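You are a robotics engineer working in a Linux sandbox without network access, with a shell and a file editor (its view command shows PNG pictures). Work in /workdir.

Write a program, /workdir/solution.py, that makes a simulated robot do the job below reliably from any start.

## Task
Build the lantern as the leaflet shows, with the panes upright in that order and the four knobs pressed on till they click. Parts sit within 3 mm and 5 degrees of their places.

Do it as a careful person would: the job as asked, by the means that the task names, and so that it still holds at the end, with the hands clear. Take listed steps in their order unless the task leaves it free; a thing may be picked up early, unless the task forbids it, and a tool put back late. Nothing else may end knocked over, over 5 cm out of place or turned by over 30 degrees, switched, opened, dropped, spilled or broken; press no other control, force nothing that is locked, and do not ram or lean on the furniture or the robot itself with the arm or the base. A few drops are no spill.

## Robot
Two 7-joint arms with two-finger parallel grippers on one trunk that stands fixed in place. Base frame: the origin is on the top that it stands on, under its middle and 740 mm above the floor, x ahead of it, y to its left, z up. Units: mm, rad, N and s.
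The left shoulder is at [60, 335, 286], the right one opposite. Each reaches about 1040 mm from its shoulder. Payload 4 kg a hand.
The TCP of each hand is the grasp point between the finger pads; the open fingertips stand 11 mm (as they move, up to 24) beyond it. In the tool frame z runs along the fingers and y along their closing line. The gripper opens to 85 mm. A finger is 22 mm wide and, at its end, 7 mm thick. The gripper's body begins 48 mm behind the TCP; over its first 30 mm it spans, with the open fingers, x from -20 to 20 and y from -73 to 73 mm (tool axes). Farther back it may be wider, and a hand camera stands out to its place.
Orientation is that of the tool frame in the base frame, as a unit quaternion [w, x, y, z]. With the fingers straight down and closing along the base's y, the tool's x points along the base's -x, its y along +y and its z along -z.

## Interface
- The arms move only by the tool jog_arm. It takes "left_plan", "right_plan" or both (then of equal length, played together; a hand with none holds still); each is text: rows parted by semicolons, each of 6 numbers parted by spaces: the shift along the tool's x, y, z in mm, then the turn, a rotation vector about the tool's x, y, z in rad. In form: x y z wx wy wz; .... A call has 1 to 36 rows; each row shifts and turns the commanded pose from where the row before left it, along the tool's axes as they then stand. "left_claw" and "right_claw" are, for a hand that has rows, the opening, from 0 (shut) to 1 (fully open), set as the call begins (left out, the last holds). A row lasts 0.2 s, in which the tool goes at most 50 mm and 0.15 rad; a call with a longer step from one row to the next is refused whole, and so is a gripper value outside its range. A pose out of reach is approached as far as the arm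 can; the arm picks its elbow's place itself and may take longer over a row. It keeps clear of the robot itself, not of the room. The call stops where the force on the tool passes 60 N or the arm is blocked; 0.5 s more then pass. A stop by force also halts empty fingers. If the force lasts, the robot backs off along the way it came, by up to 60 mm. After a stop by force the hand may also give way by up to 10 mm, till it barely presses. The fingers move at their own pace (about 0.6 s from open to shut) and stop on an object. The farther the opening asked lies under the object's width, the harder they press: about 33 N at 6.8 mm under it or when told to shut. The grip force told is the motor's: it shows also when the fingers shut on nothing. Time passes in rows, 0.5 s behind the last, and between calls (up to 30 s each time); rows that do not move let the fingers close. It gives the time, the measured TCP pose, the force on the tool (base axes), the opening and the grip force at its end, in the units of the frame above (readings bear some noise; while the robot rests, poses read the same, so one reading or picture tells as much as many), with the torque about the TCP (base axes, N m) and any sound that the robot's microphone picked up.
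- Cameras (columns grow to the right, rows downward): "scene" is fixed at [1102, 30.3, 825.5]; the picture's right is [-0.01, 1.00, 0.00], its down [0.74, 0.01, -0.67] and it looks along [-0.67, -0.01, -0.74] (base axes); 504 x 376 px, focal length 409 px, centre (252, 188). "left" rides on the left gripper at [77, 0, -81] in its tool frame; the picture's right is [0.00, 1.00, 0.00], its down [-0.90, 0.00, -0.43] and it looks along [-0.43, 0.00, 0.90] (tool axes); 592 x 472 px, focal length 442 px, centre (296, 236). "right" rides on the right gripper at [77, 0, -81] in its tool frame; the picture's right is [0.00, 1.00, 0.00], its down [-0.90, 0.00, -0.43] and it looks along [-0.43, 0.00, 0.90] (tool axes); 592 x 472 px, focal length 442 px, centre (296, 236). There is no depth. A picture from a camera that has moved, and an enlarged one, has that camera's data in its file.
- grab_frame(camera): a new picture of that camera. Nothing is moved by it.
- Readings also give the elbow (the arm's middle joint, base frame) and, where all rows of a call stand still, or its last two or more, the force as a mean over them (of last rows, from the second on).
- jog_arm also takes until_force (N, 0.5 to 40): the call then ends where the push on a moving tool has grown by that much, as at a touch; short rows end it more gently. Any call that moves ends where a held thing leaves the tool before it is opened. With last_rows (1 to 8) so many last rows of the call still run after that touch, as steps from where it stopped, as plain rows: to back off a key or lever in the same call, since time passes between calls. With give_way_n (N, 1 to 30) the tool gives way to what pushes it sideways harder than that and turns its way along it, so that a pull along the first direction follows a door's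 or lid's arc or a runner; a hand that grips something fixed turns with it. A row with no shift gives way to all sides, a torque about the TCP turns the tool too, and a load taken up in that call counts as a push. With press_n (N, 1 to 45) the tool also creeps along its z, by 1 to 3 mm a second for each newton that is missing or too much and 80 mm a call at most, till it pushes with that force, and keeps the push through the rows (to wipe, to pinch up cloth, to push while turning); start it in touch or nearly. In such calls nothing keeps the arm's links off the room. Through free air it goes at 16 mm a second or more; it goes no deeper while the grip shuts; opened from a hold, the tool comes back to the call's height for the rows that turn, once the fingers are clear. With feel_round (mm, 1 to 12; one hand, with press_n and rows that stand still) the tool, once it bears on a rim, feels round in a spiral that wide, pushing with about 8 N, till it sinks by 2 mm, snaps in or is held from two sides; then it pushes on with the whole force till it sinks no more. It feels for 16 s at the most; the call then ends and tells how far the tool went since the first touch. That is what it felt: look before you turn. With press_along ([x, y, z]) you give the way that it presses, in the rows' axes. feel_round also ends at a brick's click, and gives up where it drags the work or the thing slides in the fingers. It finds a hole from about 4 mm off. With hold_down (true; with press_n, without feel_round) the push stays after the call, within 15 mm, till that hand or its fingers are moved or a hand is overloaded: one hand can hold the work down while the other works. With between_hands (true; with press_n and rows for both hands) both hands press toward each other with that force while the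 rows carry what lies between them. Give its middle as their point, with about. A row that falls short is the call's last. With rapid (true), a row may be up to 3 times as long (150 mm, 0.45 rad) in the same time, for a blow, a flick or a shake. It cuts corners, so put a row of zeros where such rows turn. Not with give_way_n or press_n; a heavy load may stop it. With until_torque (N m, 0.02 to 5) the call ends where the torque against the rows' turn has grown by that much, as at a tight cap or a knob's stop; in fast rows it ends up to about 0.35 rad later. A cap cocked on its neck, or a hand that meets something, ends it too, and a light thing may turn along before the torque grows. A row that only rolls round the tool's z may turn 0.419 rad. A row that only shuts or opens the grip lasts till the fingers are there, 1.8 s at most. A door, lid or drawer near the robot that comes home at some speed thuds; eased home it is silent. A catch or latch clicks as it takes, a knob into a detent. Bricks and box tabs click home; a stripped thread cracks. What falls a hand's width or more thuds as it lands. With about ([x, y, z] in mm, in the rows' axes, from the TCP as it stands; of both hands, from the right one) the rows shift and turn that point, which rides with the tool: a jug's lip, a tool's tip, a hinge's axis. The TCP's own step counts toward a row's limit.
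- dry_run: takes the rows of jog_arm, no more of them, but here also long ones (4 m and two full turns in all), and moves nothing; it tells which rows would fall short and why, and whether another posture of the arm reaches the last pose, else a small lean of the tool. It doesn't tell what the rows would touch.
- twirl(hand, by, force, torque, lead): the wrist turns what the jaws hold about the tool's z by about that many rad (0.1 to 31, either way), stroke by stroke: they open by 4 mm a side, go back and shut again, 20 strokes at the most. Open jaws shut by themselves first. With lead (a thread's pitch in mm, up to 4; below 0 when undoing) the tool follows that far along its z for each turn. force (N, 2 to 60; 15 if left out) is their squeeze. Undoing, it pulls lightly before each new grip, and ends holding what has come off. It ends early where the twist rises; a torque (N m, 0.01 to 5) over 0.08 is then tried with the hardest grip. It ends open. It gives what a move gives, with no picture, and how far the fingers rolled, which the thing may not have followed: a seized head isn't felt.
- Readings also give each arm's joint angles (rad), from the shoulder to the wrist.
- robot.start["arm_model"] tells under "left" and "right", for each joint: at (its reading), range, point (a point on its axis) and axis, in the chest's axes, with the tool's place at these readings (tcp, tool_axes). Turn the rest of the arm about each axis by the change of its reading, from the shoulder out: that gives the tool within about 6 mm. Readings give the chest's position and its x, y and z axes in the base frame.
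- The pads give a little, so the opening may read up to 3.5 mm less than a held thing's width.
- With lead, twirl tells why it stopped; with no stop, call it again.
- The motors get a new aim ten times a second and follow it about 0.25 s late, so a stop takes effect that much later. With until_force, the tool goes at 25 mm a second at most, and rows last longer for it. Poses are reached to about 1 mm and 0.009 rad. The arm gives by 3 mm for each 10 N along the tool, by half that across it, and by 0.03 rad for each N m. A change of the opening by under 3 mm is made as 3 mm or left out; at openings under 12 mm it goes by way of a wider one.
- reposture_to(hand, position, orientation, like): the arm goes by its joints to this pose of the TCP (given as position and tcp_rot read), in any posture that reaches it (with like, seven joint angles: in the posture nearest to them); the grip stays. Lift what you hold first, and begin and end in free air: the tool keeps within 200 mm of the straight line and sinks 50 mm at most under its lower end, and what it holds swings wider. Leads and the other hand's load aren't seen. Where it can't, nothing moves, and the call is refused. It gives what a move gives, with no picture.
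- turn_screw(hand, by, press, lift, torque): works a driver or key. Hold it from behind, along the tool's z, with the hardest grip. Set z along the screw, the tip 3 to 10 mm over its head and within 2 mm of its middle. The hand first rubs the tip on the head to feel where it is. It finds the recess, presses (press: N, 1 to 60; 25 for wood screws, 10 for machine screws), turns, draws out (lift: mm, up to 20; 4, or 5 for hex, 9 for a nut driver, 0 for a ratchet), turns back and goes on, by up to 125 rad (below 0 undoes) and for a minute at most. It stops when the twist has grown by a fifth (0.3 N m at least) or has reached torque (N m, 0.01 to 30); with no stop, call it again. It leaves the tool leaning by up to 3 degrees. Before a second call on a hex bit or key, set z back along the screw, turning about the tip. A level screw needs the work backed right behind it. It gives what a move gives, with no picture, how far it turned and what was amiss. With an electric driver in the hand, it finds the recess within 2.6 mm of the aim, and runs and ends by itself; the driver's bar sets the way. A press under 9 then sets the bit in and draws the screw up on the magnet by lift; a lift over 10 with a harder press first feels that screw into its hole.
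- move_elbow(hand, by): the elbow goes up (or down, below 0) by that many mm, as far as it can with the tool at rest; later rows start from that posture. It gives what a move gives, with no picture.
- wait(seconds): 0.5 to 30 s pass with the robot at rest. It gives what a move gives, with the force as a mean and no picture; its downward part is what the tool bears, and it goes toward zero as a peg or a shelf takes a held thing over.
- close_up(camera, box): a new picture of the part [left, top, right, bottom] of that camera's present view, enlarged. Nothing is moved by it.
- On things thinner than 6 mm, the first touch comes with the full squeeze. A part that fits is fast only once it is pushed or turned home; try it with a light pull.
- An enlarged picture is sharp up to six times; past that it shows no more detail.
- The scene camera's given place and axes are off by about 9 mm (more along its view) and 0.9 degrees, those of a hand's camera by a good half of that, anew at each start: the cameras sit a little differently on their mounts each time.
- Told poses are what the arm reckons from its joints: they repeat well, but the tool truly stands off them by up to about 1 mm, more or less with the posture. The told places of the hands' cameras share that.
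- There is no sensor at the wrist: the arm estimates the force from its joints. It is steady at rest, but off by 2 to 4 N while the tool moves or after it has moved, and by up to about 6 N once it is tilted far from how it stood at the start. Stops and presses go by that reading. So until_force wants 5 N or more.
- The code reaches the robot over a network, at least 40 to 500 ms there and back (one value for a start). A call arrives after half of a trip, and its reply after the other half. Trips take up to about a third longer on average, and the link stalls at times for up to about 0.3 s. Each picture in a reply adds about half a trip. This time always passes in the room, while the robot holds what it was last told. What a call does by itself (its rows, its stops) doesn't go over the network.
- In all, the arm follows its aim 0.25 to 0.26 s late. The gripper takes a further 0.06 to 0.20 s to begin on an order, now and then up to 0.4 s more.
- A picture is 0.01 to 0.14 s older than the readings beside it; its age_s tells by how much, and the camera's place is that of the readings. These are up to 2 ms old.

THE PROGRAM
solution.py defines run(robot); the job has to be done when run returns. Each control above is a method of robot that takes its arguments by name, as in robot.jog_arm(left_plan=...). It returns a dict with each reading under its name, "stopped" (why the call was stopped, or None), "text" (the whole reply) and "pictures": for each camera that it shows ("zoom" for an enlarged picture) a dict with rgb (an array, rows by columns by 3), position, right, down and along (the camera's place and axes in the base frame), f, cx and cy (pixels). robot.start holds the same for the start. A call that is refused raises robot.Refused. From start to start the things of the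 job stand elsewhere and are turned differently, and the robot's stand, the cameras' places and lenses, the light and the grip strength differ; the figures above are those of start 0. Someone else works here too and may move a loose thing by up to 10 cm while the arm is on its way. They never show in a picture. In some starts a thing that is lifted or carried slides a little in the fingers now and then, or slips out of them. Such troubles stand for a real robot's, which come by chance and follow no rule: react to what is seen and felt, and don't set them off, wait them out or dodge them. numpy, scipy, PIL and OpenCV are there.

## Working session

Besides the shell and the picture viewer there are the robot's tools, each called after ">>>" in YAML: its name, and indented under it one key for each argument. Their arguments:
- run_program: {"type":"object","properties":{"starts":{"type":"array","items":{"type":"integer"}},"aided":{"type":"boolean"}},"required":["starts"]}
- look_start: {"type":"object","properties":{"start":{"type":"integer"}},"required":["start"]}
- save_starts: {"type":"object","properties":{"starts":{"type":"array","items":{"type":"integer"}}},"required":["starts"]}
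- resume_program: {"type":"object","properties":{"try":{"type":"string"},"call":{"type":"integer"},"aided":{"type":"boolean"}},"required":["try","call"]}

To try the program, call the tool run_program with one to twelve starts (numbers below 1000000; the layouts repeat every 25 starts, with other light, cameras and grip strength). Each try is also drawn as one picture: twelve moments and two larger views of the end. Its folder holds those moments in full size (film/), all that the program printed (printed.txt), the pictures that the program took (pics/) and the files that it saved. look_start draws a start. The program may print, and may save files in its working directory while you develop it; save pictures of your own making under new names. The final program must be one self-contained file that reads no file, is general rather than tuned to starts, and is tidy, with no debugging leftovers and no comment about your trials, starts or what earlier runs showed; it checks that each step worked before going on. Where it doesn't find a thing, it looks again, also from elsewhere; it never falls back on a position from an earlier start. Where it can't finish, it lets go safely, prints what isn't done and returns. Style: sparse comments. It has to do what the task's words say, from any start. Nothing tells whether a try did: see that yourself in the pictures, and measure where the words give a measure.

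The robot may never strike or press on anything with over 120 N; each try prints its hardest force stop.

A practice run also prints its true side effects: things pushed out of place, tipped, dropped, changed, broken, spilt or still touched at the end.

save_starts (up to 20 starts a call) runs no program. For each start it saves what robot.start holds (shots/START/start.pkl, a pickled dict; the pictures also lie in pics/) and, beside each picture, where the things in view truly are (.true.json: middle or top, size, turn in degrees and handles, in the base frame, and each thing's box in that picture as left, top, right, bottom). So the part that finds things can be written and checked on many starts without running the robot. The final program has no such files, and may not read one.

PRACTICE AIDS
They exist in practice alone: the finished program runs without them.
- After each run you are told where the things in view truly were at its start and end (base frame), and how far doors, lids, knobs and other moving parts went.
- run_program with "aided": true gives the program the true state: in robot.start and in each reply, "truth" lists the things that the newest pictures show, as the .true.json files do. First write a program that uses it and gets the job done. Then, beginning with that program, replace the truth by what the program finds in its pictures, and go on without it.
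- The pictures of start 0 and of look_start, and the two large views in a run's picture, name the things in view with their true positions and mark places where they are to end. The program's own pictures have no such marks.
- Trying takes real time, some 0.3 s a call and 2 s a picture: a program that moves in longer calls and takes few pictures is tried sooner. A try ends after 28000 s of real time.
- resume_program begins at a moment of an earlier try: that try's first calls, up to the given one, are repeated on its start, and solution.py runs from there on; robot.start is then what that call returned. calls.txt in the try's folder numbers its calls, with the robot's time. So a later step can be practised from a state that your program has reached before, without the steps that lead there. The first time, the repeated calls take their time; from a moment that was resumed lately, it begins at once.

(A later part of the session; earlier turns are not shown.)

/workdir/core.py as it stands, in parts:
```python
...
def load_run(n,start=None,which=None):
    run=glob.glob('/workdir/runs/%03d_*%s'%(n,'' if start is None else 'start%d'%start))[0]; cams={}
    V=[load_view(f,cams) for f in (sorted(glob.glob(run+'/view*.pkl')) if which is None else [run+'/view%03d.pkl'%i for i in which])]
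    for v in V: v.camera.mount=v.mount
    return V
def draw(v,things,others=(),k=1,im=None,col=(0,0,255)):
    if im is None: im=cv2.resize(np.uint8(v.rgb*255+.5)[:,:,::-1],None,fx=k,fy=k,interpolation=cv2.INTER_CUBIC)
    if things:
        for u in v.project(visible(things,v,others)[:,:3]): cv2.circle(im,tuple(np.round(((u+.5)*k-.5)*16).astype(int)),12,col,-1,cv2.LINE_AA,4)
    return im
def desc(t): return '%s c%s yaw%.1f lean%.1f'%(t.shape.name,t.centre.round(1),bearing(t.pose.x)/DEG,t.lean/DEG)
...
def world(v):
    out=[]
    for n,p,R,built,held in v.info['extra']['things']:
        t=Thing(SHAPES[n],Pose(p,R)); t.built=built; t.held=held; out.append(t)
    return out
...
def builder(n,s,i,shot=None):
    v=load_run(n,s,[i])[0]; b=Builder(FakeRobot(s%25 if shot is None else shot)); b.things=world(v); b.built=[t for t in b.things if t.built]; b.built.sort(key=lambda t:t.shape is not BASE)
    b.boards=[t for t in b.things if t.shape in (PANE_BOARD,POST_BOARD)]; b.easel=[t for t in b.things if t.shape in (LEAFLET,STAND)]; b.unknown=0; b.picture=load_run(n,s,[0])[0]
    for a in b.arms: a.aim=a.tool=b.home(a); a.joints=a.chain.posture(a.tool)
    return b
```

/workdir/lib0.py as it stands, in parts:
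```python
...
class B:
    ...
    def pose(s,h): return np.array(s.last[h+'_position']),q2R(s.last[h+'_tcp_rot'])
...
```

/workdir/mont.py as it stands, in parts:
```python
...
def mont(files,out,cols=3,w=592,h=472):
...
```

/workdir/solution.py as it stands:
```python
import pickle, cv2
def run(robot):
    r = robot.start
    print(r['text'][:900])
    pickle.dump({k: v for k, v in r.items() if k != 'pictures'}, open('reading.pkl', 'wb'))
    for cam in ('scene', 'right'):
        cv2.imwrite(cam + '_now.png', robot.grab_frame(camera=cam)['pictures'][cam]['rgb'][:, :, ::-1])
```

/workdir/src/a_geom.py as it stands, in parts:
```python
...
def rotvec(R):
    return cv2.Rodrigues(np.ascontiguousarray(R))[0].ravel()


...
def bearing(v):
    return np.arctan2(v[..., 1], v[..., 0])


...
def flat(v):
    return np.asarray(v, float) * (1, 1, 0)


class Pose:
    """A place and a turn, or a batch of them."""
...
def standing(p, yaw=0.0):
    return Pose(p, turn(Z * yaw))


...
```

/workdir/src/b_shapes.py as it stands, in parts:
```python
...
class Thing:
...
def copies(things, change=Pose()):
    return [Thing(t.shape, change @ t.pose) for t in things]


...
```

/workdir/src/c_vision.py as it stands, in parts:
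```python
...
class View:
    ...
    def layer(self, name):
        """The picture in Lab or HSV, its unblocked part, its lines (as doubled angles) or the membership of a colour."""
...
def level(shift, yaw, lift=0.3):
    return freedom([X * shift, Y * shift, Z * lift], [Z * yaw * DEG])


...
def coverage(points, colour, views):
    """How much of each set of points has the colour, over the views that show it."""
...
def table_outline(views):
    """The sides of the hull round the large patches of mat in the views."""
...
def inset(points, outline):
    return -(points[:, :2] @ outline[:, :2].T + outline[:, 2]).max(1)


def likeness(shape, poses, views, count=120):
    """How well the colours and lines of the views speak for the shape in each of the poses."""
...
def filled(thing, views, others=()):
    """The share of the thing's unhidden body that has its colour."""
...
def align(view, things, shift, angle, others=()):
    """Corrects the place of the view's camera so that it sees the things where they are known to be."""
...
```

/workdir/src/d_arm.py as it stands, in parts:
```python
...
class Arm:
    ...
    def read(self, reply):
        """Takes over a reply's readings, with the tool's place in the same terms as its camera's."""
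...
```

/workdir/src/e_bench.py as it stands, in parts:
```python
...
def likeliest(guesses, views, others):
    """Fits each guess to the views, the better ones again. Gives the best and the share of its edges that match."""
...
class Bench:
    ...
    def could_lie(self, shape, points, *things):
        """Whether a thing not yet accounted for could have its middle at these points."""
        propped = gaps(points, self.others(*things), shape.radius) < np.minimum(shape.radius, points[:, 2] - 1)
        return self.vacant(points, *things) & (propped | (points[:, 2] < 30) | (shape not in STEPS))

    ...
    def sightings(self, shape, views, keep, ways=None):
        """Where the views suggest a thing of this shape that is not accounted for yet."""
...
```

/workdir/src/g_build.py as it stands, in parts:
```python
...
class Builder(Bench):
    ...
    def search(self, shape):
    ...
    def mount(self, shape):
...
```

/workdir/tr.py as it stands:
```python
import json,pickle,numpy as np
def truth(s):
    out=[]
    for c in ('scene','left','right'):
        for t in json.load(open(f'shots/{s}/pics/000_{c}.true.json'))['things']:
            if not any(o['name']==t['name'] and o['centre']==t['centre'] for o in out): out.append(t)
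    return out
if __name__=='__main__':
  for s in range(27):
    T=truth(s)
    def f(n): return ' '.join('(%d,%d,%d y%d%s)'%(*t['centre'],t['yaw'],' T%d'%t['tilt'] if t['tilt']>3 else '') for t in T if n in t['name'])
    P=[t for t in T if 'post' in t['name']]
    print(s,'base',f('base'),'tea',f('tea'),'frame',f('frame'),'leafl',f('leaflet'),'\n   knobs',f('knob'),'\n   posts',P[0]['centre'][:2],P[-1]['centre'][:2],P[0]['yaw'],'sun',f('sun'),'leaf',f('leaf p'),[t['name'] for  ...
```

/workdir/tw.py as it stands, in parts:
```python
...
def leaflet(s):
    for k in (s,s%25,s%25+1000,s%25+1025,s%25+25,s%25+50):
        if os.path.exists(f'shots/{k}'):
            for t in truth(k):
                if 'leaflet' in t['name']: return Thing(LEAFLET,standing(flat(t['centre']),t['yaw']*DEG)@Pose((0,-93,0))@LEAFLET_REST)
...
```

```bash
cd /workdir && cat > tleaf0.py <<'E'
from tw import *
import re
for d in sorted(glob.glob('runs/0[23]*')):
    n=int(d[5:8]); s=int(d.split('start')[1])
    if n<22 or not os.path.exists(d+'/log.txt'): continue
    L=leaflet(s); out=[]
    for l in open(d+'/log.txt'):
        m=re.search(r'v(\d+)\] leaflet (\d) leaflet c\[(.*?)\] yaw(\S+)',l)
        if m:
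            c=np.array(m[3].split(),float); out.append('%4.0f/%4.1f'%(norm(c-L.centre),abs((float(m[4])-bearing(L.pose.x)/DEG+180)%360-180)))
    if out and (float(out[-1].split('/')[0])>9 or max(float(o.split('/')[0]) for o in out)>25): print(d,out,L.centre.round())
E
python3 tleaf0.py; python3 show.py 39 209 3 592 0 1 2 2>&1 | tail -3; cat show.py
```

```text
runs/022_start110 ['  42/ 5.3', '  41/ 4.5', '   4/ 0.0'] [550.  28. 132.]
runs/025_start153 [' 816/92.8', ' 812/92.8', ' 817/92.8'] [315. 288. 132.]
runs/025_start155 ['  51/ 4.9', '  30/ 0.6', '   4/ 0.2'] [265. 237. 132.]
runs/029_start153 [' 511/177.5', '  11/ 4.6', '  17/ 2.0'] [315. 288. 132.]
runs/029_start171 [' 285/108.3', ' 233/41.6', ' 258/93.9', ' 262/94.9'] [235. 198. 132.]
runs/034_start175 ['  39/ 9.4', '   7/ 1.8', '   2/ 1.0'] [264. 161. 132.]
runs/036_start186 ['  26/ 0.0', '  18/ 0.7', '   5/ 1.4'] [520.  31. 132.]
runs/038_start198 ['  26/ 0.1', '   7/ 1.0', '   4/ 0.1'] [265. 146. 132.]
runs/039_start208 ['  39/ 3.0', '   3/ 0.1', '   6/ 1.8'] [312. 194. 132.]
runs/039_start209 [' 103/ 1.2', ' 103/ 1.2', ' 108/ 1.2'] [477.  32. 132.]
# show.py run start cols width views... (view[:worldview]; 'n-' = no overlay)
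from core import *
n,s,cols,w=map(int,sys.argv[1:5]); ims=[]
for a in sys.argv[5:]:
    i=int(a.rstrip('-').split(':')[0]); v=load_run(n,s,[i])[0]
    j=int(a.split(':')[1]) if ':' in a else i
    u=load_run(n,s,[j])[0]
    if u.camera.name==v.camera.name: v.camera.mount=u.mount
    im=draw(v,[] if a.endswith('-') else world(u),k=max(1,w/v.size[0])); cv2.putText(im,a,(3,16),0,.6,(255,0,255),2); ims.append(im)
mont(ims,'v/a.png',cols,w,int(w*.8))
```

```bash
cd /workdir && python3 show.py 39 209 3 592 0:9 1:9 2:9 0- 1- 2-
```

```text
(no output)
```

View /workdir/v/a.png

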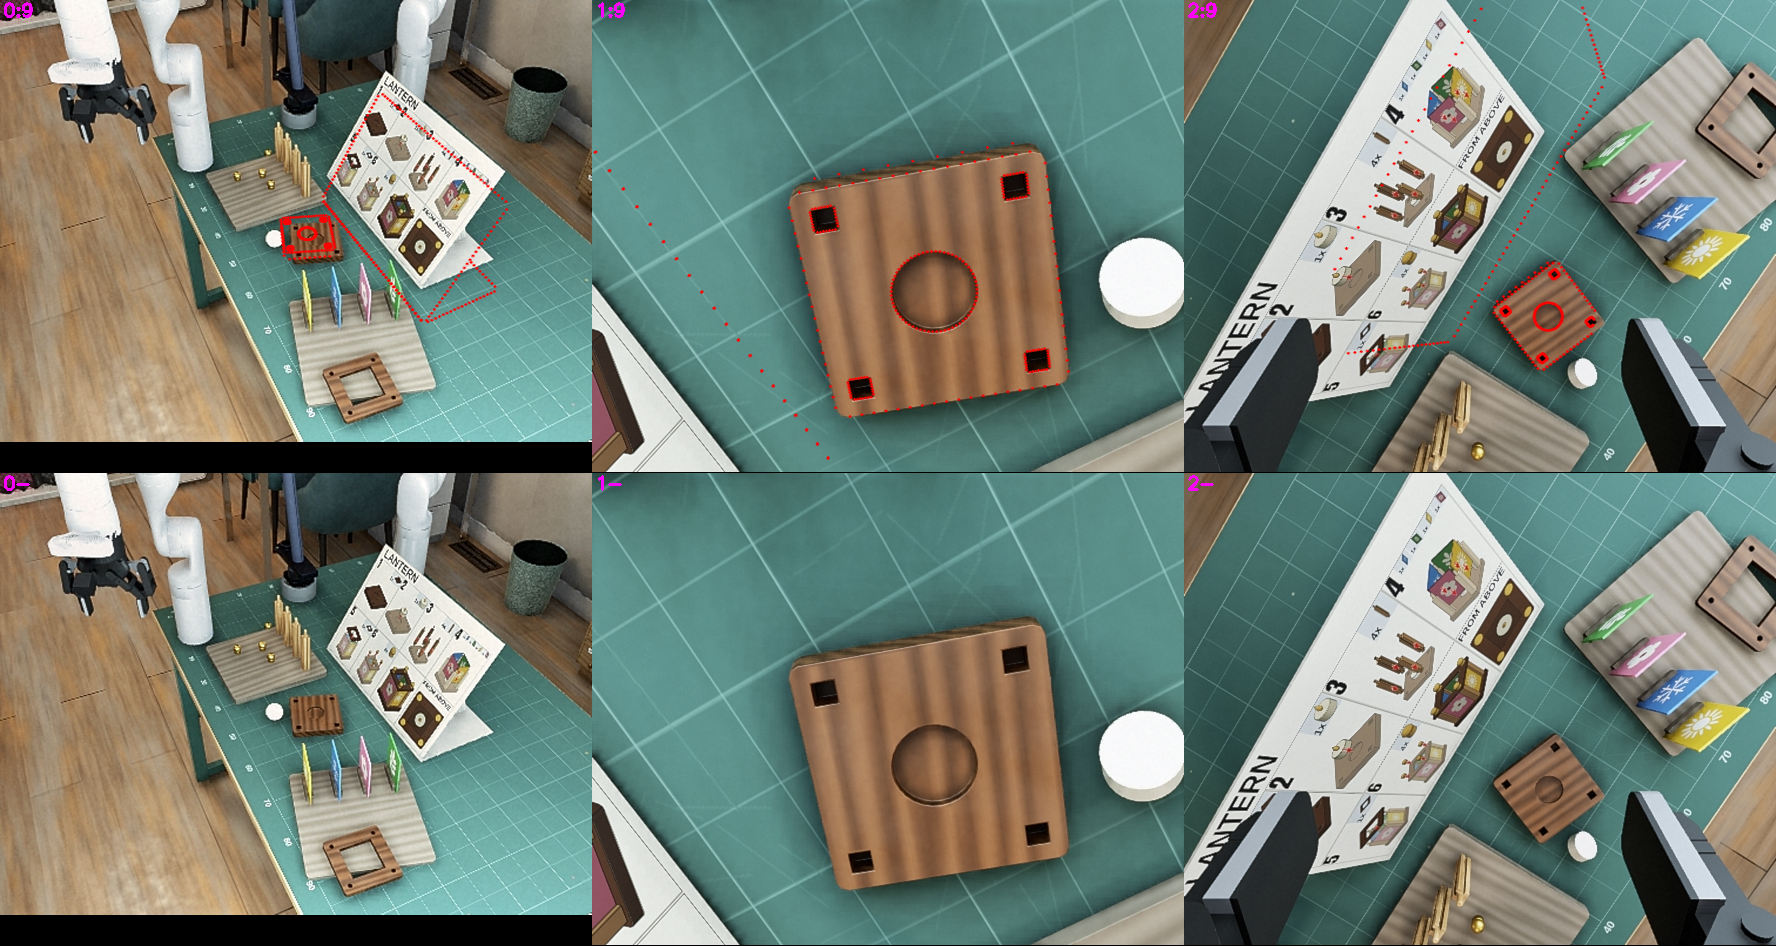

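```bash
cd /workdir && cat > tleaf1.py <<'E'
from tw import *
n,s=int(sys.argv[1]),int(sys.argv[2])
V=load_run(n,s,[0,2]); u=load_run(n,s,[9])[0]; V[1].camera.mount=u.mount
W=world(u); L=leaflet(s); M=[t for t in W if t.shape is LEAFLET][0]; base=W[0]
align(V[0],[base],0,1.2); align(V[0],[base],0,.6)
for name,t in (('true',L),('model',M)):
    print(name,desc(t))
    for vs in ([V[0]],[V[1]],V):
        print('  ',[(k,round(float(coverage(t.pose@p[:120],k[0],vs)),2)) for k,p in LEAFLET.cues.items()],round(likeness(LEAFLET,t.pose,vs),2),round(filled(t,vs),2),'share',round(likeliest(copies([t]),vs,[])[1],2))
ims=[]
for v in V:
    ims+= [draw(v,[L]),np.uint8(np.dstack([v.layer('paper')]*3)*255),np.uint8(np.dstack([v.layer('hsv')[...,1]]*3)*255*3).clip(0,255)]
mont(ims,'v/a.png',3,592,472)
E
python3 tleaf1.py 39 209
```

```text
true leaflet c[477.4  32.  132.4] yaw1.0 lean62.0
   [(('paper', 1), 0.72), (('paper', -1), 0.18), (('paper', 0.6), 0.71), (('paper', -0.7), 0.17)] 1.43 0.68 share 0.57
   [(('paper', 1), 0.65), (('paper', -1), 0.07), (('paper', 0.6), 0.65), (('paper', -0.7), 0.19)] 1.08 0.64 share 0.6
   [(('paper', 1), 0.68), (('paper', -1), 0.14), (('paper', 0.6), 0.68), (('paper', -0.7), 0.18)] 1.25 0.66 share 0.45
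model leaflet c[576.2 -10.3 131.5] yaw2.2 lean62.0
   [(('paper', 1), 0.58), (('paper', -1), 0.38), (('paper', 0.6), 0.49), (('paper', -0.7), 0.36)] 0.19 0.57 share 0.27
   [(('paper', 1), 0.35), (('paper', -1), 0.23), (('paper', 0.6), 0.31), (('paper', -0.7), 0.03)] 0.27 0.33 share 0.16
   [(('paper', 1), 0.47), (('paper', -1), 0.33), (('paper', 0.6), 0.4), (('paper', -0.7), 0.2)] 0.22 0.45 share 0.2
```

View /workdir/v/a.png

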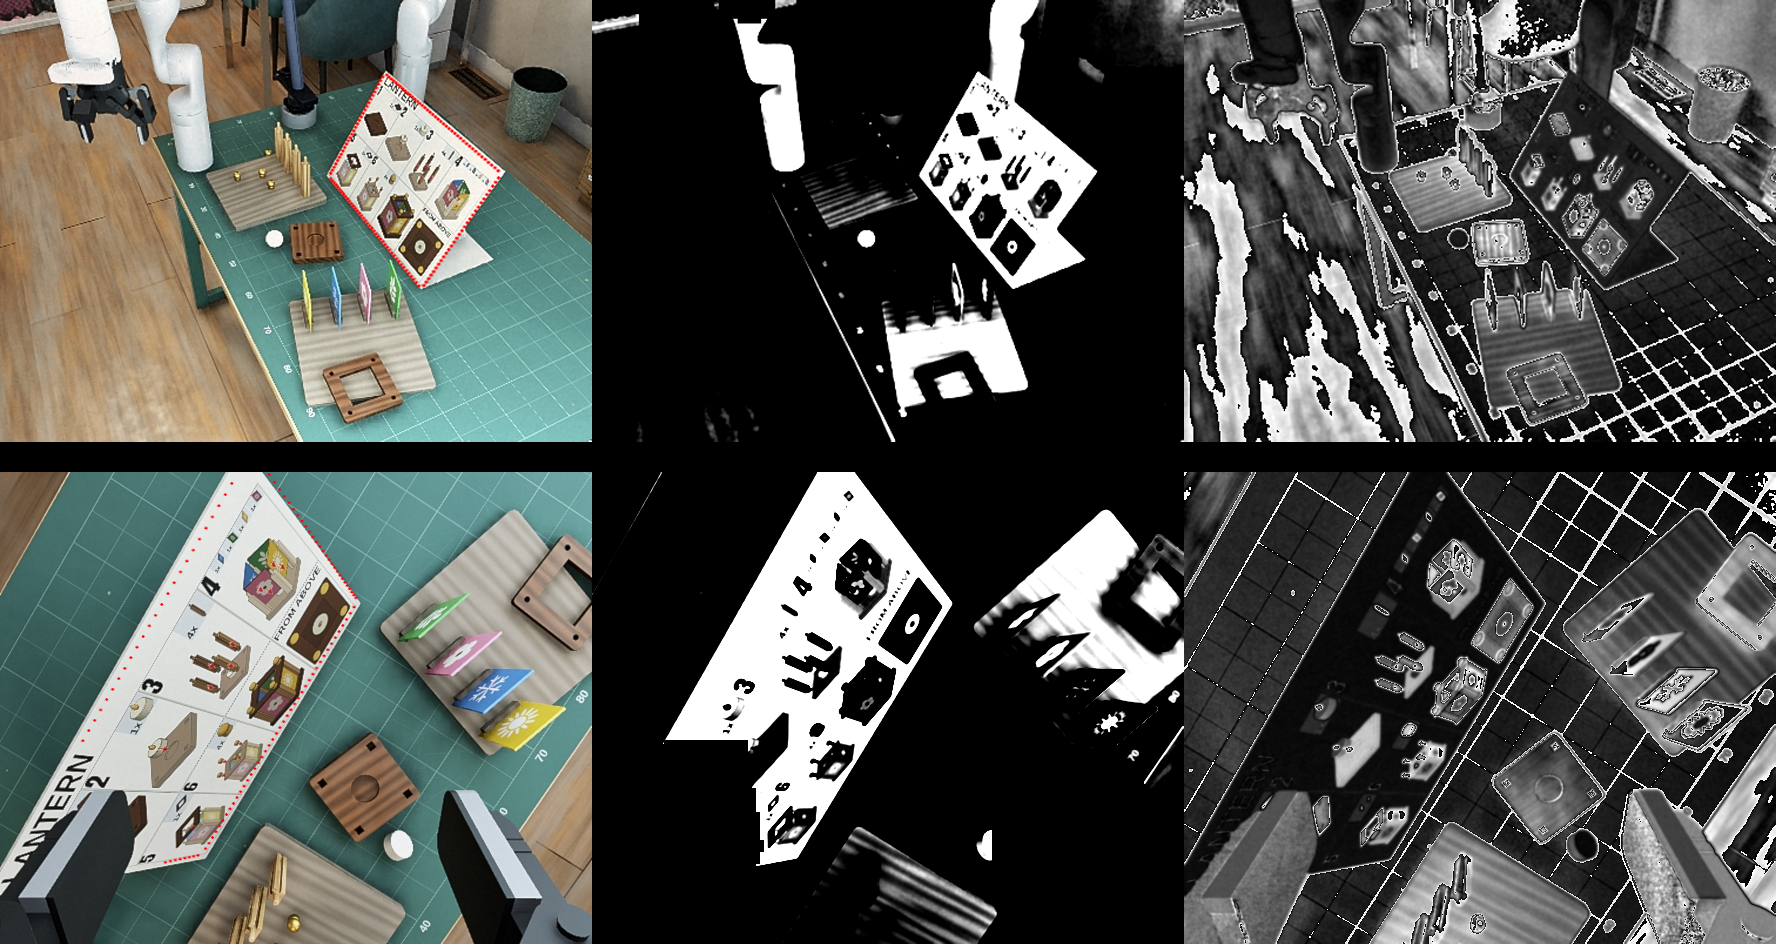

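```bash
cd /workdir && head -12 runs/039_start209/log.txt | cut -c1-300; cat > tleaf2.py <<'E'
from tw import *
n,s=39,209
V=load_run(n,s,[0,2]); u=load_run(n,s,[9])[0]; V[1].camera.mount=u.mount
b=builder(n,s,9); L=leaflet(s); base=b.built[0]; b.things=[base]; b.easel=[]
align(V[0],[base],0,1.2)
b.scene.sight=V[0]
table=table_outline([V[0]]); print(inset(L.centre[None],table), b.could_lie(LEAFLET,L.centre[None]))
for k in range(3): print([desc(t) for t in b.sightings(LEAFLET,[V[0]],8,[LEAFLET_REST])][:4])
pic=load_run(n,s,[0])[0]
print([(s.kind,s.pose.p.round(),s.half.round()) for s in pic.blockers])
E
python3 tleaf2.py; grep -n "def gaps" -A14 src/a_geom.py; grep -n "def hidden" -A14 src/a_geom.py
```

```text
[c11 t24 v0] sightings ['base c[ 500.1 -171.1    9.7] yaw161.2 lean0.0/0', 'base c[ 866.9 -259.3    9.7] yaw85.3 lean0.0/0']
[c14 t29 v1] inspect True base c[ 473.7 -176.6    9.7] yaw160.1 lean0.0/0
[c14 t29 v1] sightings ['leaflet c[572.   -6.4 132.4] yaw2.4 lean62.0/-88', 'leaflet c[546.5  -6.8 132.4] yaw2.3 lean62.0/-88', 'leaflet c[305.   72.9 132.4] yaw-51.6 lean62.0/-142', 'leaflet c[623.7  -3.5 132.4] yaw3.5 lean62.0/-86']
[c14 t29 v1] leaflet 1 leaflet c[573.2  -5.2 131.4] yaw2.2 lean62.0/-88
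[c17 t35 v2] sightings ['leaflet c[570.2  -5.5 132.4] yaw2.5 lean62.0/-87', 'leaflet c[552.3  -1.2 132.4] yaw-3.3 lean62.0/-93', 'leaflet c[484.4  12.7 132.4] yaw-16.1 lean62.0/-106', 'leaflet c[ 648.6 -146.5  132.4] yaw-175.8 lean62.0/94']
[c17 t35 v2] leaflet 2 leaflet c[573.6  -5.1 131.4] yaw2.2 lean62.0/-88
[c35 t60 v8]   calibrate [0.13 0.14 0.29 0.24 0.14 0.26] [ 3.16  1.08 -5.08] [ 0.51 -0.01 -0.27] base c[ 476.8 -181.4    9.7] yaw160.3 lean0.0/0
[c35 t60 v8]   calibrate [0.13 0.14 0.29 0.24 0.14 0.26] [ 3.16  1.09 -5.08] [ 0.51 -0.01 -0.27] base c[ 476.8 -181.4    9.7] yaw160.3 lean0.0/0
[c35 t60 v8] sightings ['leaflet c[567.1 -11.3 132.4] yaw0.5 lean62.0/-89', 'leaflet c[488.8  10.9 132.4] yaw-16.1 lean62.0/-106', 'leaflet c[368.5  -2.5 132.4] yaw-50.3 lean62.0/-140', 'leaflet c[508.4  28.8 132.4] yaw3.5 lean62.0/-86']
[c35 t60 v8] leaflet 2 leaflet c[576.2 -10.3 131.5] yaw2.2 lean62.0/-88
[c35 t60 v8] sightings ['pane rack c[ 820.3 -253.4   54. ] yaw-15.2 lean0.0/0', 'pane rack c[ 834.8 -196.1   54. ] yaw-14.0 lean0.0/0']
[c38 t67 v8]   lens right [-0.09 -0.03 -0.09] [-0.31 -0.34 -0.03] [ 0.04  0.54 -0.26]
[354.03] [ True]
['leaflet c[500.1  40.4 132.4] yaw1.5 lean62.0', 'leaflet c[481.8  37.4 132.4] yaw2.8 lean62.0', 'leaflet c[421.4  66.  132.4] yaw-13.2 lean62.0', 'leaflet c[240.9 104.7 132.4] yaw-49.4 lean62.0']
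['leaflet c[500.4  40.8 132.4] yaw1.3 lean62.0', 'leaflet c[422.6  64.7 132.4] yaw-13.2 lean62.0', 'leaflet c[287.4  58.3 132.4] yaw-49.2 lean62.0', 'leaflet c[ 600.  -108.   132.4] yaw-177.5 lean62.0']
['leaflet c[500.4  41.  132.4] yaw1.2 lean62.0', 'leaflet c[473.   41.2 132.4] yaw6.2 lean62.0', 'leaflet c[269.5  75.9 132.4] yaw-49.6 lean62.0', 'leaflet c[309.   33.6 132.4] yaw-49.3 lean62.0']
[('box', array([ 477., -506.,  408.]), array([12.,  4., 20.])), ('box', array([ 432., -587.,  408.]), array([12.,  4., 20.])), ('box', array([ 479., -501.,  412.]), array([ 9.,  8., 22.])), ('box', array([ 430., -591.,  411.]), array([ 9.,  8., 22.])), ('box', array([ 484., -493.,  452.]), array([21., 20., 28.])), ('box', array([ 425., -600.,  452.]), array([21., 20., 28.])), ('rod', array([ 454., -547.,  601.]), array([ 46.,  46., 129.])), ('box', array([ 517., -581.,  497.]), array([31., 16., 25.])), ('box', array([ 499., -571.,  555.]), array([21., 48., 15.])), ('ball', array([ 114., -372.,  485.]), array([52., 52., 52.])), ('ball', array([ 130., -379.,  535.]), array([52., 52., 52.])), ('ball', array([ 145., -385.,  585.]), array([52., 52., 52.])), ('ball', array([ 161., -391.,  635.]), array([52., 52., 52.])), ('ball', array([ 177., -398.,  684.]), array([52., 52., 52.])), ('ball', array([ 177., -398.,  684.]), array([52., 52., 52.])), ('ball', array([ 223., -423.,  689.]), array([52., 52., 52.])), ('ball', array([ 268., -448.,  693.]), array([52., 52., 52.])), ('ball', array([ 314., -472.,  697.]), array([52., 52., 52.])), ('ball', array([ 360., -497.,  701.]), array([52., 52., 52.])), ('ball', array([ 406., -522.,  706.]), array([52., 52., 52.])), ('ball', array([ 452., -547.,  710.]), array([52., 52., 52.])), ('box', array([432., 586., 408.]), array([12.,  4., 20.])), ('box',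 array([476., 505., 408.]), array([12.,  4., 20.])), ('box', array([430., 590., 412.]), array([ 9.,  8., 22.])), ('box', array([479., 501., 411.]), array([ 9.,  8., 22.])), ('box', array([425., 599., 452.]), array([21., 20., 28.])), ('box', array([484., 492., 452.]), array([21., 20., 28.])), ('rod', array([454., 545., 601.]), array([ 46.,  46., 129.])), ('box', array([516., 580., 497.]), array([31., 16., 25.])), ('box', array([499., 570., 555.]), array([21., 48., 15.])), ('ball', array([115., 371., 485.]), array([52., 52., 52.])), ('ball', array([131., 378., 535.]), array([52., 52., 52.])), ('ball', array([147., 384., 585.]), array([52., 52., 52.])), ('ball', array([163., 390., 634.]), array([52., 52., 52.])), ('ball', array([178., 397., 684.]), array([52., 52., 52.])), ('ball', array([178., 397., 684.]), array([52., 52., 52.])), ('ball', array([224., 421., 688.]), array([52., 52., 52.])), ('ball', array([270., 446., 693.]), array([52., 52., 52.])), ('ball', array([316., 471., 697.]), array([52., 52., 52.])), ('ball', array([362., 495., 701.]), array([52., 52., 52.])), ('ball', array([408., 520., 705.]), array([52., 52., 52.])), ('ball', array([454., 545., 709.]), array([52., 52., 52.]))]
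182:def hidden(points, eye, solids):
183-    out = np.zeros(len(points), bool)
184-    rays = unit(points - eye)
185-    for solid in solids:
186-        away = solid.pose.p - eye
187-        near = ~out & (away @ away - (rays @ away) ** 2 < solid.half @ solid.half)
188-        if near.any():
189-            out[near] = solid.hides(points[near], eye)
190-    return out
191-
192-
193-# Edges are rows of a point and the edge's direction there.
194-def line(a, b, step):
195-    a, b = np.array(a, float), np.array(b, float)
196-    n = max(2, int(norm(b - a) / step))
```

```bash
cd /workdir && cat > tleaf2.py <<'E'
from tw import *
n,s=39,209
S=pickle.load(open('runs/039_start209/state0053.pkl','rb'))
class R:
    class Refused(Exception): pass
    start=S['start']
b=Builder(R); L=leaflet(s)
V=load_run(n,s,[0,2]); u=load_run(n,s,[9])[0]; V[1].camera.mount=u.mount
print(abs(V[0].rgb-S['picture']).max(), V[0].camera.casts, b.scene.casts, S['scene'][0], rotvec(S['scene'][1])/DEG)
base=world(u)[0]; b.things=[base]; b.built=[base]
V[0].camera.mount=Pose(*S['scene'])
table=table_outline([b.scene.sight,V[0]]); print(inset(L.centre[None],table), b.could_lie(LEAFLET,L.centre[None]))
for k in range(3): print([desc(t) for t in b.sightings(LEAFLET,[V[0]],8,[LEAFLET_REST])][:4])
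for k in range(3): print([desc(t) for t in b.sightings(LEAFLET,V,8,[LEAFLET_REST])][:4])
print(likeness(LEAFLET,L.pose,V))
E
python3 tleaf2.py; diff <(sed -n '/^class Bench/,/^class Builder/p' runs/039_start209/solution.py | head -330) <(sed -n '/^class Bench/,$p' src/e_bench.py) | head -20
```

```text
0.0006073117 [array([1.09, 1.  , 0.95])] [array([1.09, 1.  , 0.95])] [-0. -0. -0.] [-2.15 -0.5   0.23]
[353.73] [ True]
['leaflet c[575.4 -13.4 132.4] yaw1.8 lean62.0', 'leaflet c[550.6 -12.2 132.4] yaw1.8 lean62.0', 'leaflet c[ 627.7 -152.   132.4] yaw-175.5 lean62.0', 'leaflet c[309.8  65.9 132.4] yaw-51.7 lean62.0']
['leaflet c[575.1 -10.8 132.4] yaw2.0 lean62.0', 'leaflet c[550.2 -10.9 132.4] yaw1.5 lean62.0', 'leaflet c[ 638.8 -151.5  132.4] yaw-175.7 lean62.0', 'leaflet c[631.3  -8.7 132.4] yaw2.0 lean62.0']
['leaflet c[575.  -10.9 132.4] yaw2.0 lean62.0', 'leaflet c[555.9  -8.4 132.4] yaw-2.1 lean62.0', 'leaflet c[602.7 -12.1 132.4] yaw5.2 lean62.0', 'leaflet c[629.8  -8.5 132.4] yaw1.7 lean62.0']
['leaflet c[575.1 -10.3 132.4] yaw1.4 lean62.0', 'leaflet c[548.9 -13.9 132.4] yaw2.5 lean62.0', 'leaflet c[489.2  12.8 132.4] yaw-17.3 lean62.0', 'leaflet c[533.8  26.1 132.4] yaw0.2 lean62.0']
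['leaflet c[565.6 -10.5 132.4] yaw0.7 lean62.0', 'leaflet c[478.3  12.  132.4] yaw-14.2 lean62.0', 'leaflet c[368.5  -2.3 132.4] yaw-50.6 lean62.0', 'leaflet c[ 637.1 -151.8  132.4] yaw-175.8 lean62.0']
['leaflet c[567.5 -11.6 132.4] yaw0.5 lean62.0', 'leaflet c[549.2 -14.5 132.4] yaw2.3 lean62.0', 'leaflet c[487.9  11.4 132.4] yaw-15.7 lean62.0', 'leaflet c[ 643.3 -151.2  132.4] yaw-176.0 lean62.0']
0.5223584186716408
319,330d318
< 
< 
< # ---------------------------------------------------------------- planning a grasp
< 
< Grasp = namedtuple('Grasp', 'hand width exact')  # hand: the tool in the part's frame
< Choice = namedtuple('Choice', 'cost pose opening')
< Plan = namedtuple('Plan', 'cost arm grasp pose opening')
< 
< 
< def symmetries(shape):
<     return spins({TEALIGHT: 36, KNOB: 36, POST: 1, FRAME: 4}.get(shape, 2))
< 
```

```bash
cd /workdir && cat > tleaf3.py <<'E'
from tw import *
n,s=39,209
S=pickle.load(open('runs/039_start209/state0053.pkl','rb'))
L=leaflet(s); v=load_run(n,s,[0])[0]; W=world(load_run(n,s,[12])[0]); W=[t for t in W if t.shape not in (LEAFLET,STAND)]+[L]
ims=[]
def add(m): 
    print(m.p.round(1),rotvec(m.R)/DEG); v.camera.mount=m; ims.append(draw(v,W,k=2))
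add(Pose()); add(Pose(*S['scene']))
for k in range(4):
    v.camera.mount=Pose(); align(v,W[:1],0,1.2); align(v,W[:1],0,.6); print('   ',rotvec(v.camera.mount.R)/DEG, fit(copies(W[:1]),[v],level(.01,.01,.01),1))
add(v.camera.mount)
align(v,W,4,.2); add(v.camera.mount)
mont(ims,'v/a.png',2,1008,752)
E
python3 tleaf3.py
```

```text
[0. 0. 0.] [0. 0. 0.]
[-0. -0. -0.] [-2.15 -0.5   0.23]
    [ 0.56 -0.8  -0.01] 0.7773998379707336
    [ 0.56 -0.8  -0.01] 0.7774525880813599
    [ 0.56 -0.8  -0.01] 0.7774693369865417
    [ 0.56 -0.8  -0.01] 0.7773995399475098
[ 0. -0.  0.] [ 0.56 -0.8  -0.01]
[-4.4 -3.   2.7] [ 0.45 -0.62  0.5 ]
```

View /workdir/v/a.png

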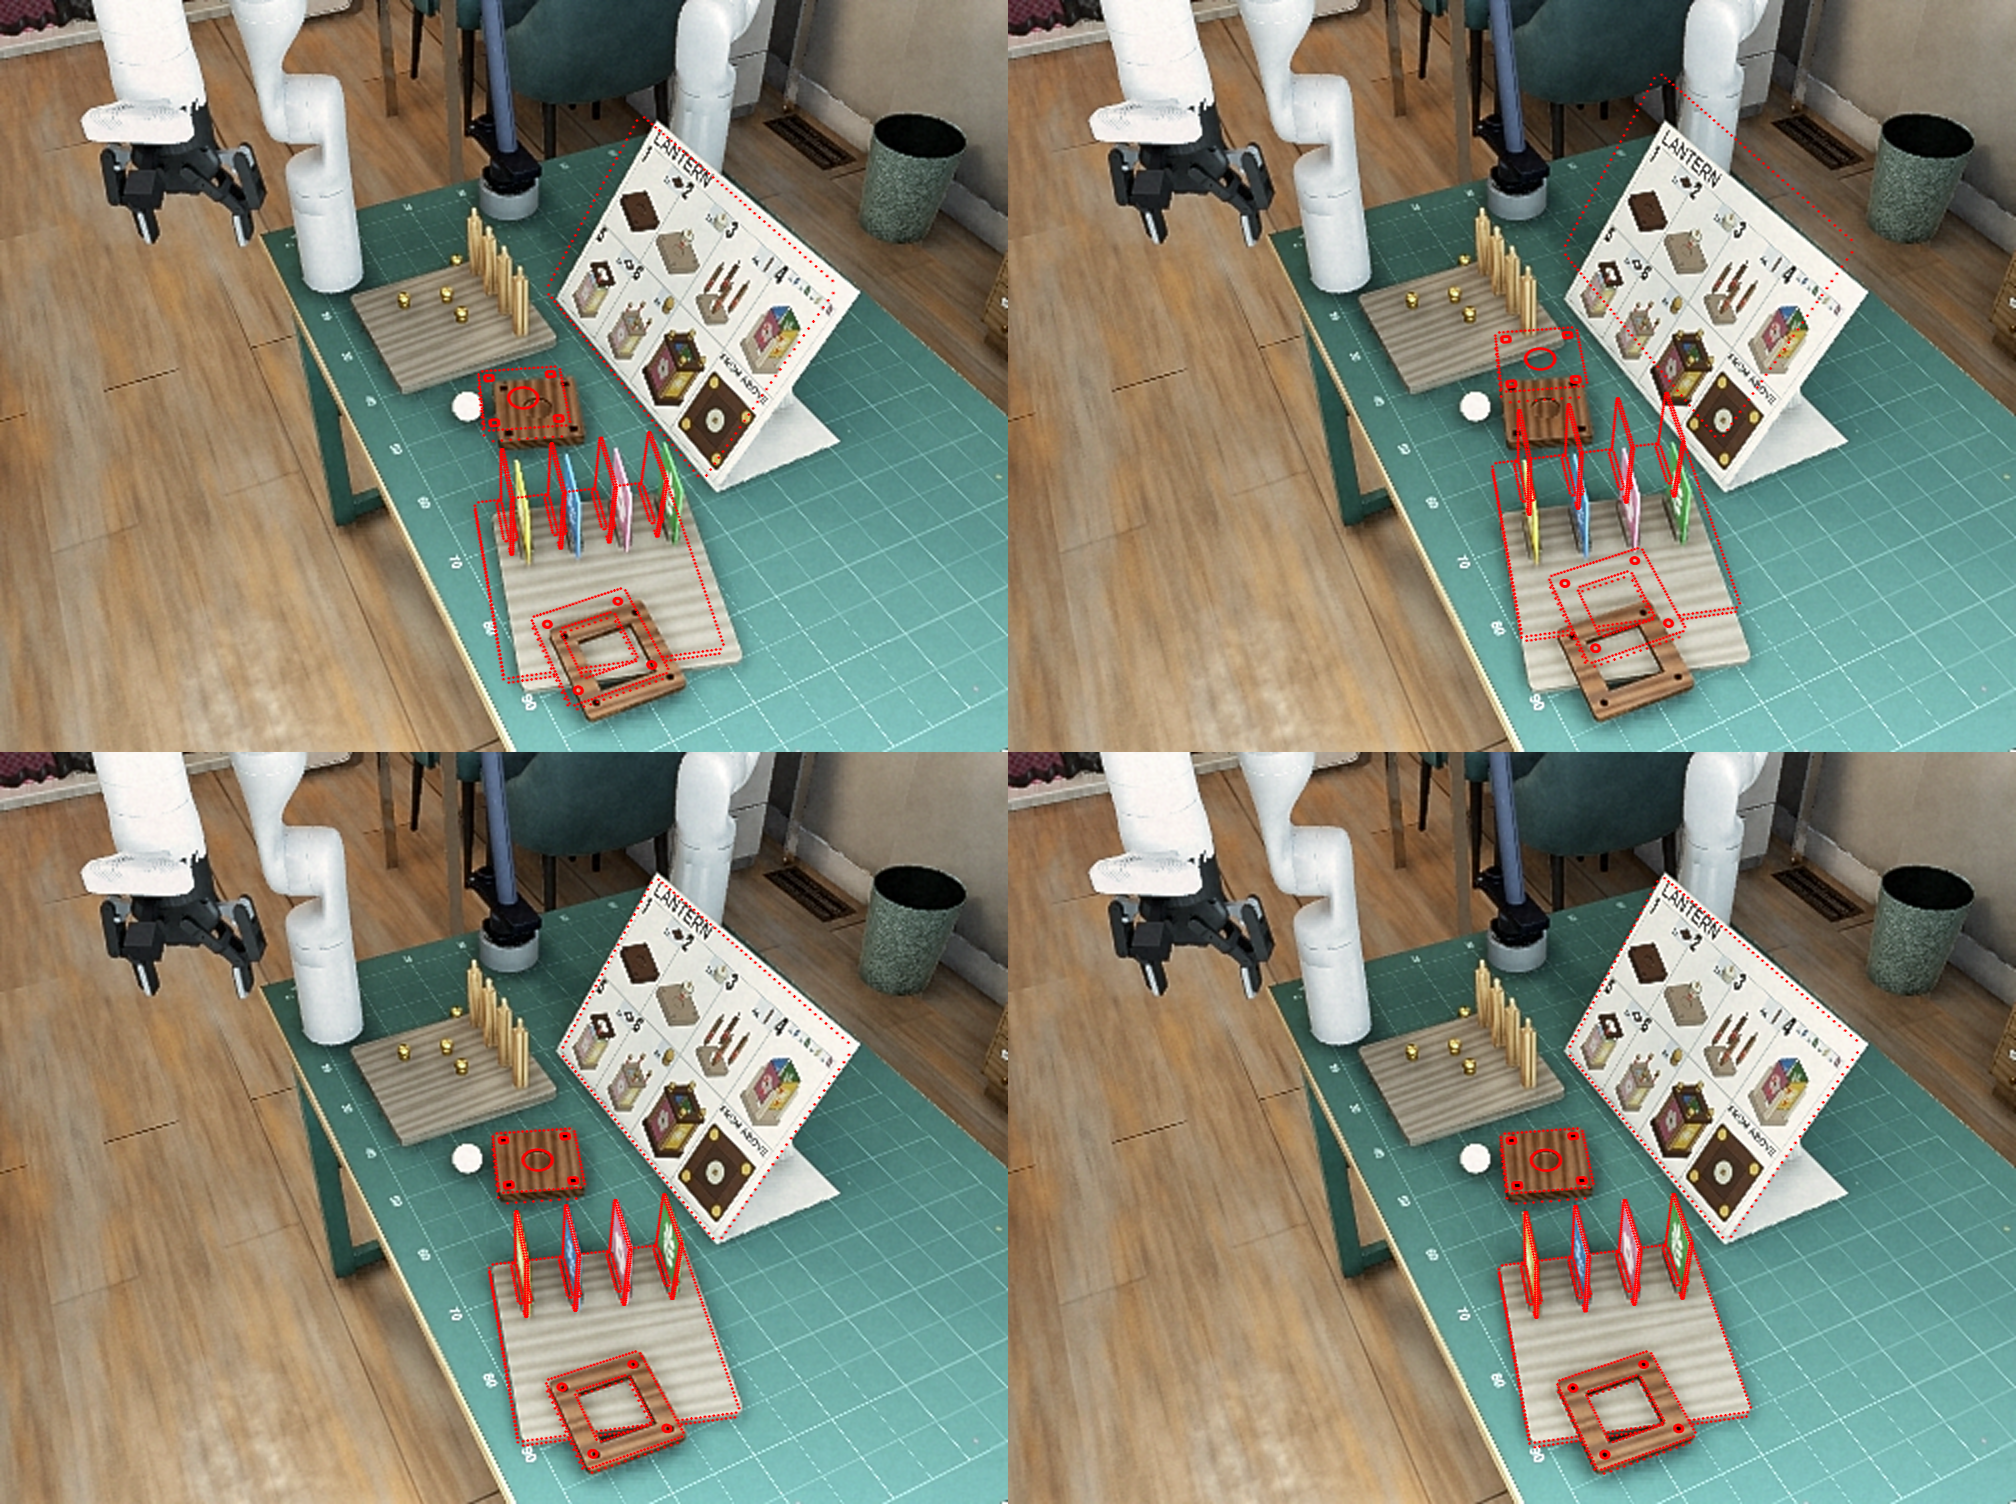

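```bash
cd /workdir; grep -n "align(" src/*.py; grep -c "align failed" runs/03[4-9]*/log.txt | grep -v ":0"; cat > talign.py <<'E'
from tw import *
import re
# how often does align on the (uncalibrated) base go wrong?
tot=bad=0; shares=[]
for d in sorted(glob.glob('runs/03[4689]*')):
    n=int(d[5:8]); s=int(d.split('start')[1])
    log=open(d+'/log.txt').read()
    m=re.search(r'inspect True base c\[(.*?)\] yaw(\S+)',log)
    base=Thing(BASE,standing(flat(np.array(m[1].split(),float)),float(m[2])*DEG))
    v=load_run(n,s,[0])[0]; R=[]
    for k in range(8):
        v.camera.mount=Pose(); align(v,[base],0,1.2); R.append((fit(copies([base]),[v],level(.01,.01,.01),1),filled(base,[v]),rotvec(v.camera.mount.R)/DEG))
    best=max(R,key=lambda r:r[0]+r[1]); wrong=[r for r in R if norm((r[2]-best[2])[:2])>.25]
    tot+=len(R); bad+=len(wrong); shares.append(best[:2])
    if wrong: print(s,'best',np.round(best[:2],2),best[2],'wrong',len(wrong),[np.round(w[:2],2).tolist() for w in wrong][:3])
print(bad,tot,np.sort(shares,0)[:6].T)
E
time python3 talign.py
```

```text
src/c_vision.py:365:def align(view, things, shift, angle, others=()):
src/e_bench.py:365:        align(picture, [base], 0, 1.2)
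src/e_bench.py:371:        align(picture, [base], 0, 0.6)
src/e_bench.py:380:        align(picture, self.things, 4, 0.2)
src/g_build.py:246:        if not align(far, ground, 0, 0.1, others):
runs/039_start209/log.txt:53
186 best [0.4  0.75] [ 1.27  0.02 -1.02] wrong 1 [[0.27, 0.66]]
209 best [0.16 0.64] [0. 0. 0.] wrong 6 [[0.36, 0.17], [0.36, 0.17], [0.36, 0.17]]
7 384 [[0.16 0.38 0.39 0.4  0.64 0.66]
 [0.05 0.64 0.72 0.75 0.82 0.87]]
real	0m15.640s
user	0m15.048s
sys	0m0.216s
```

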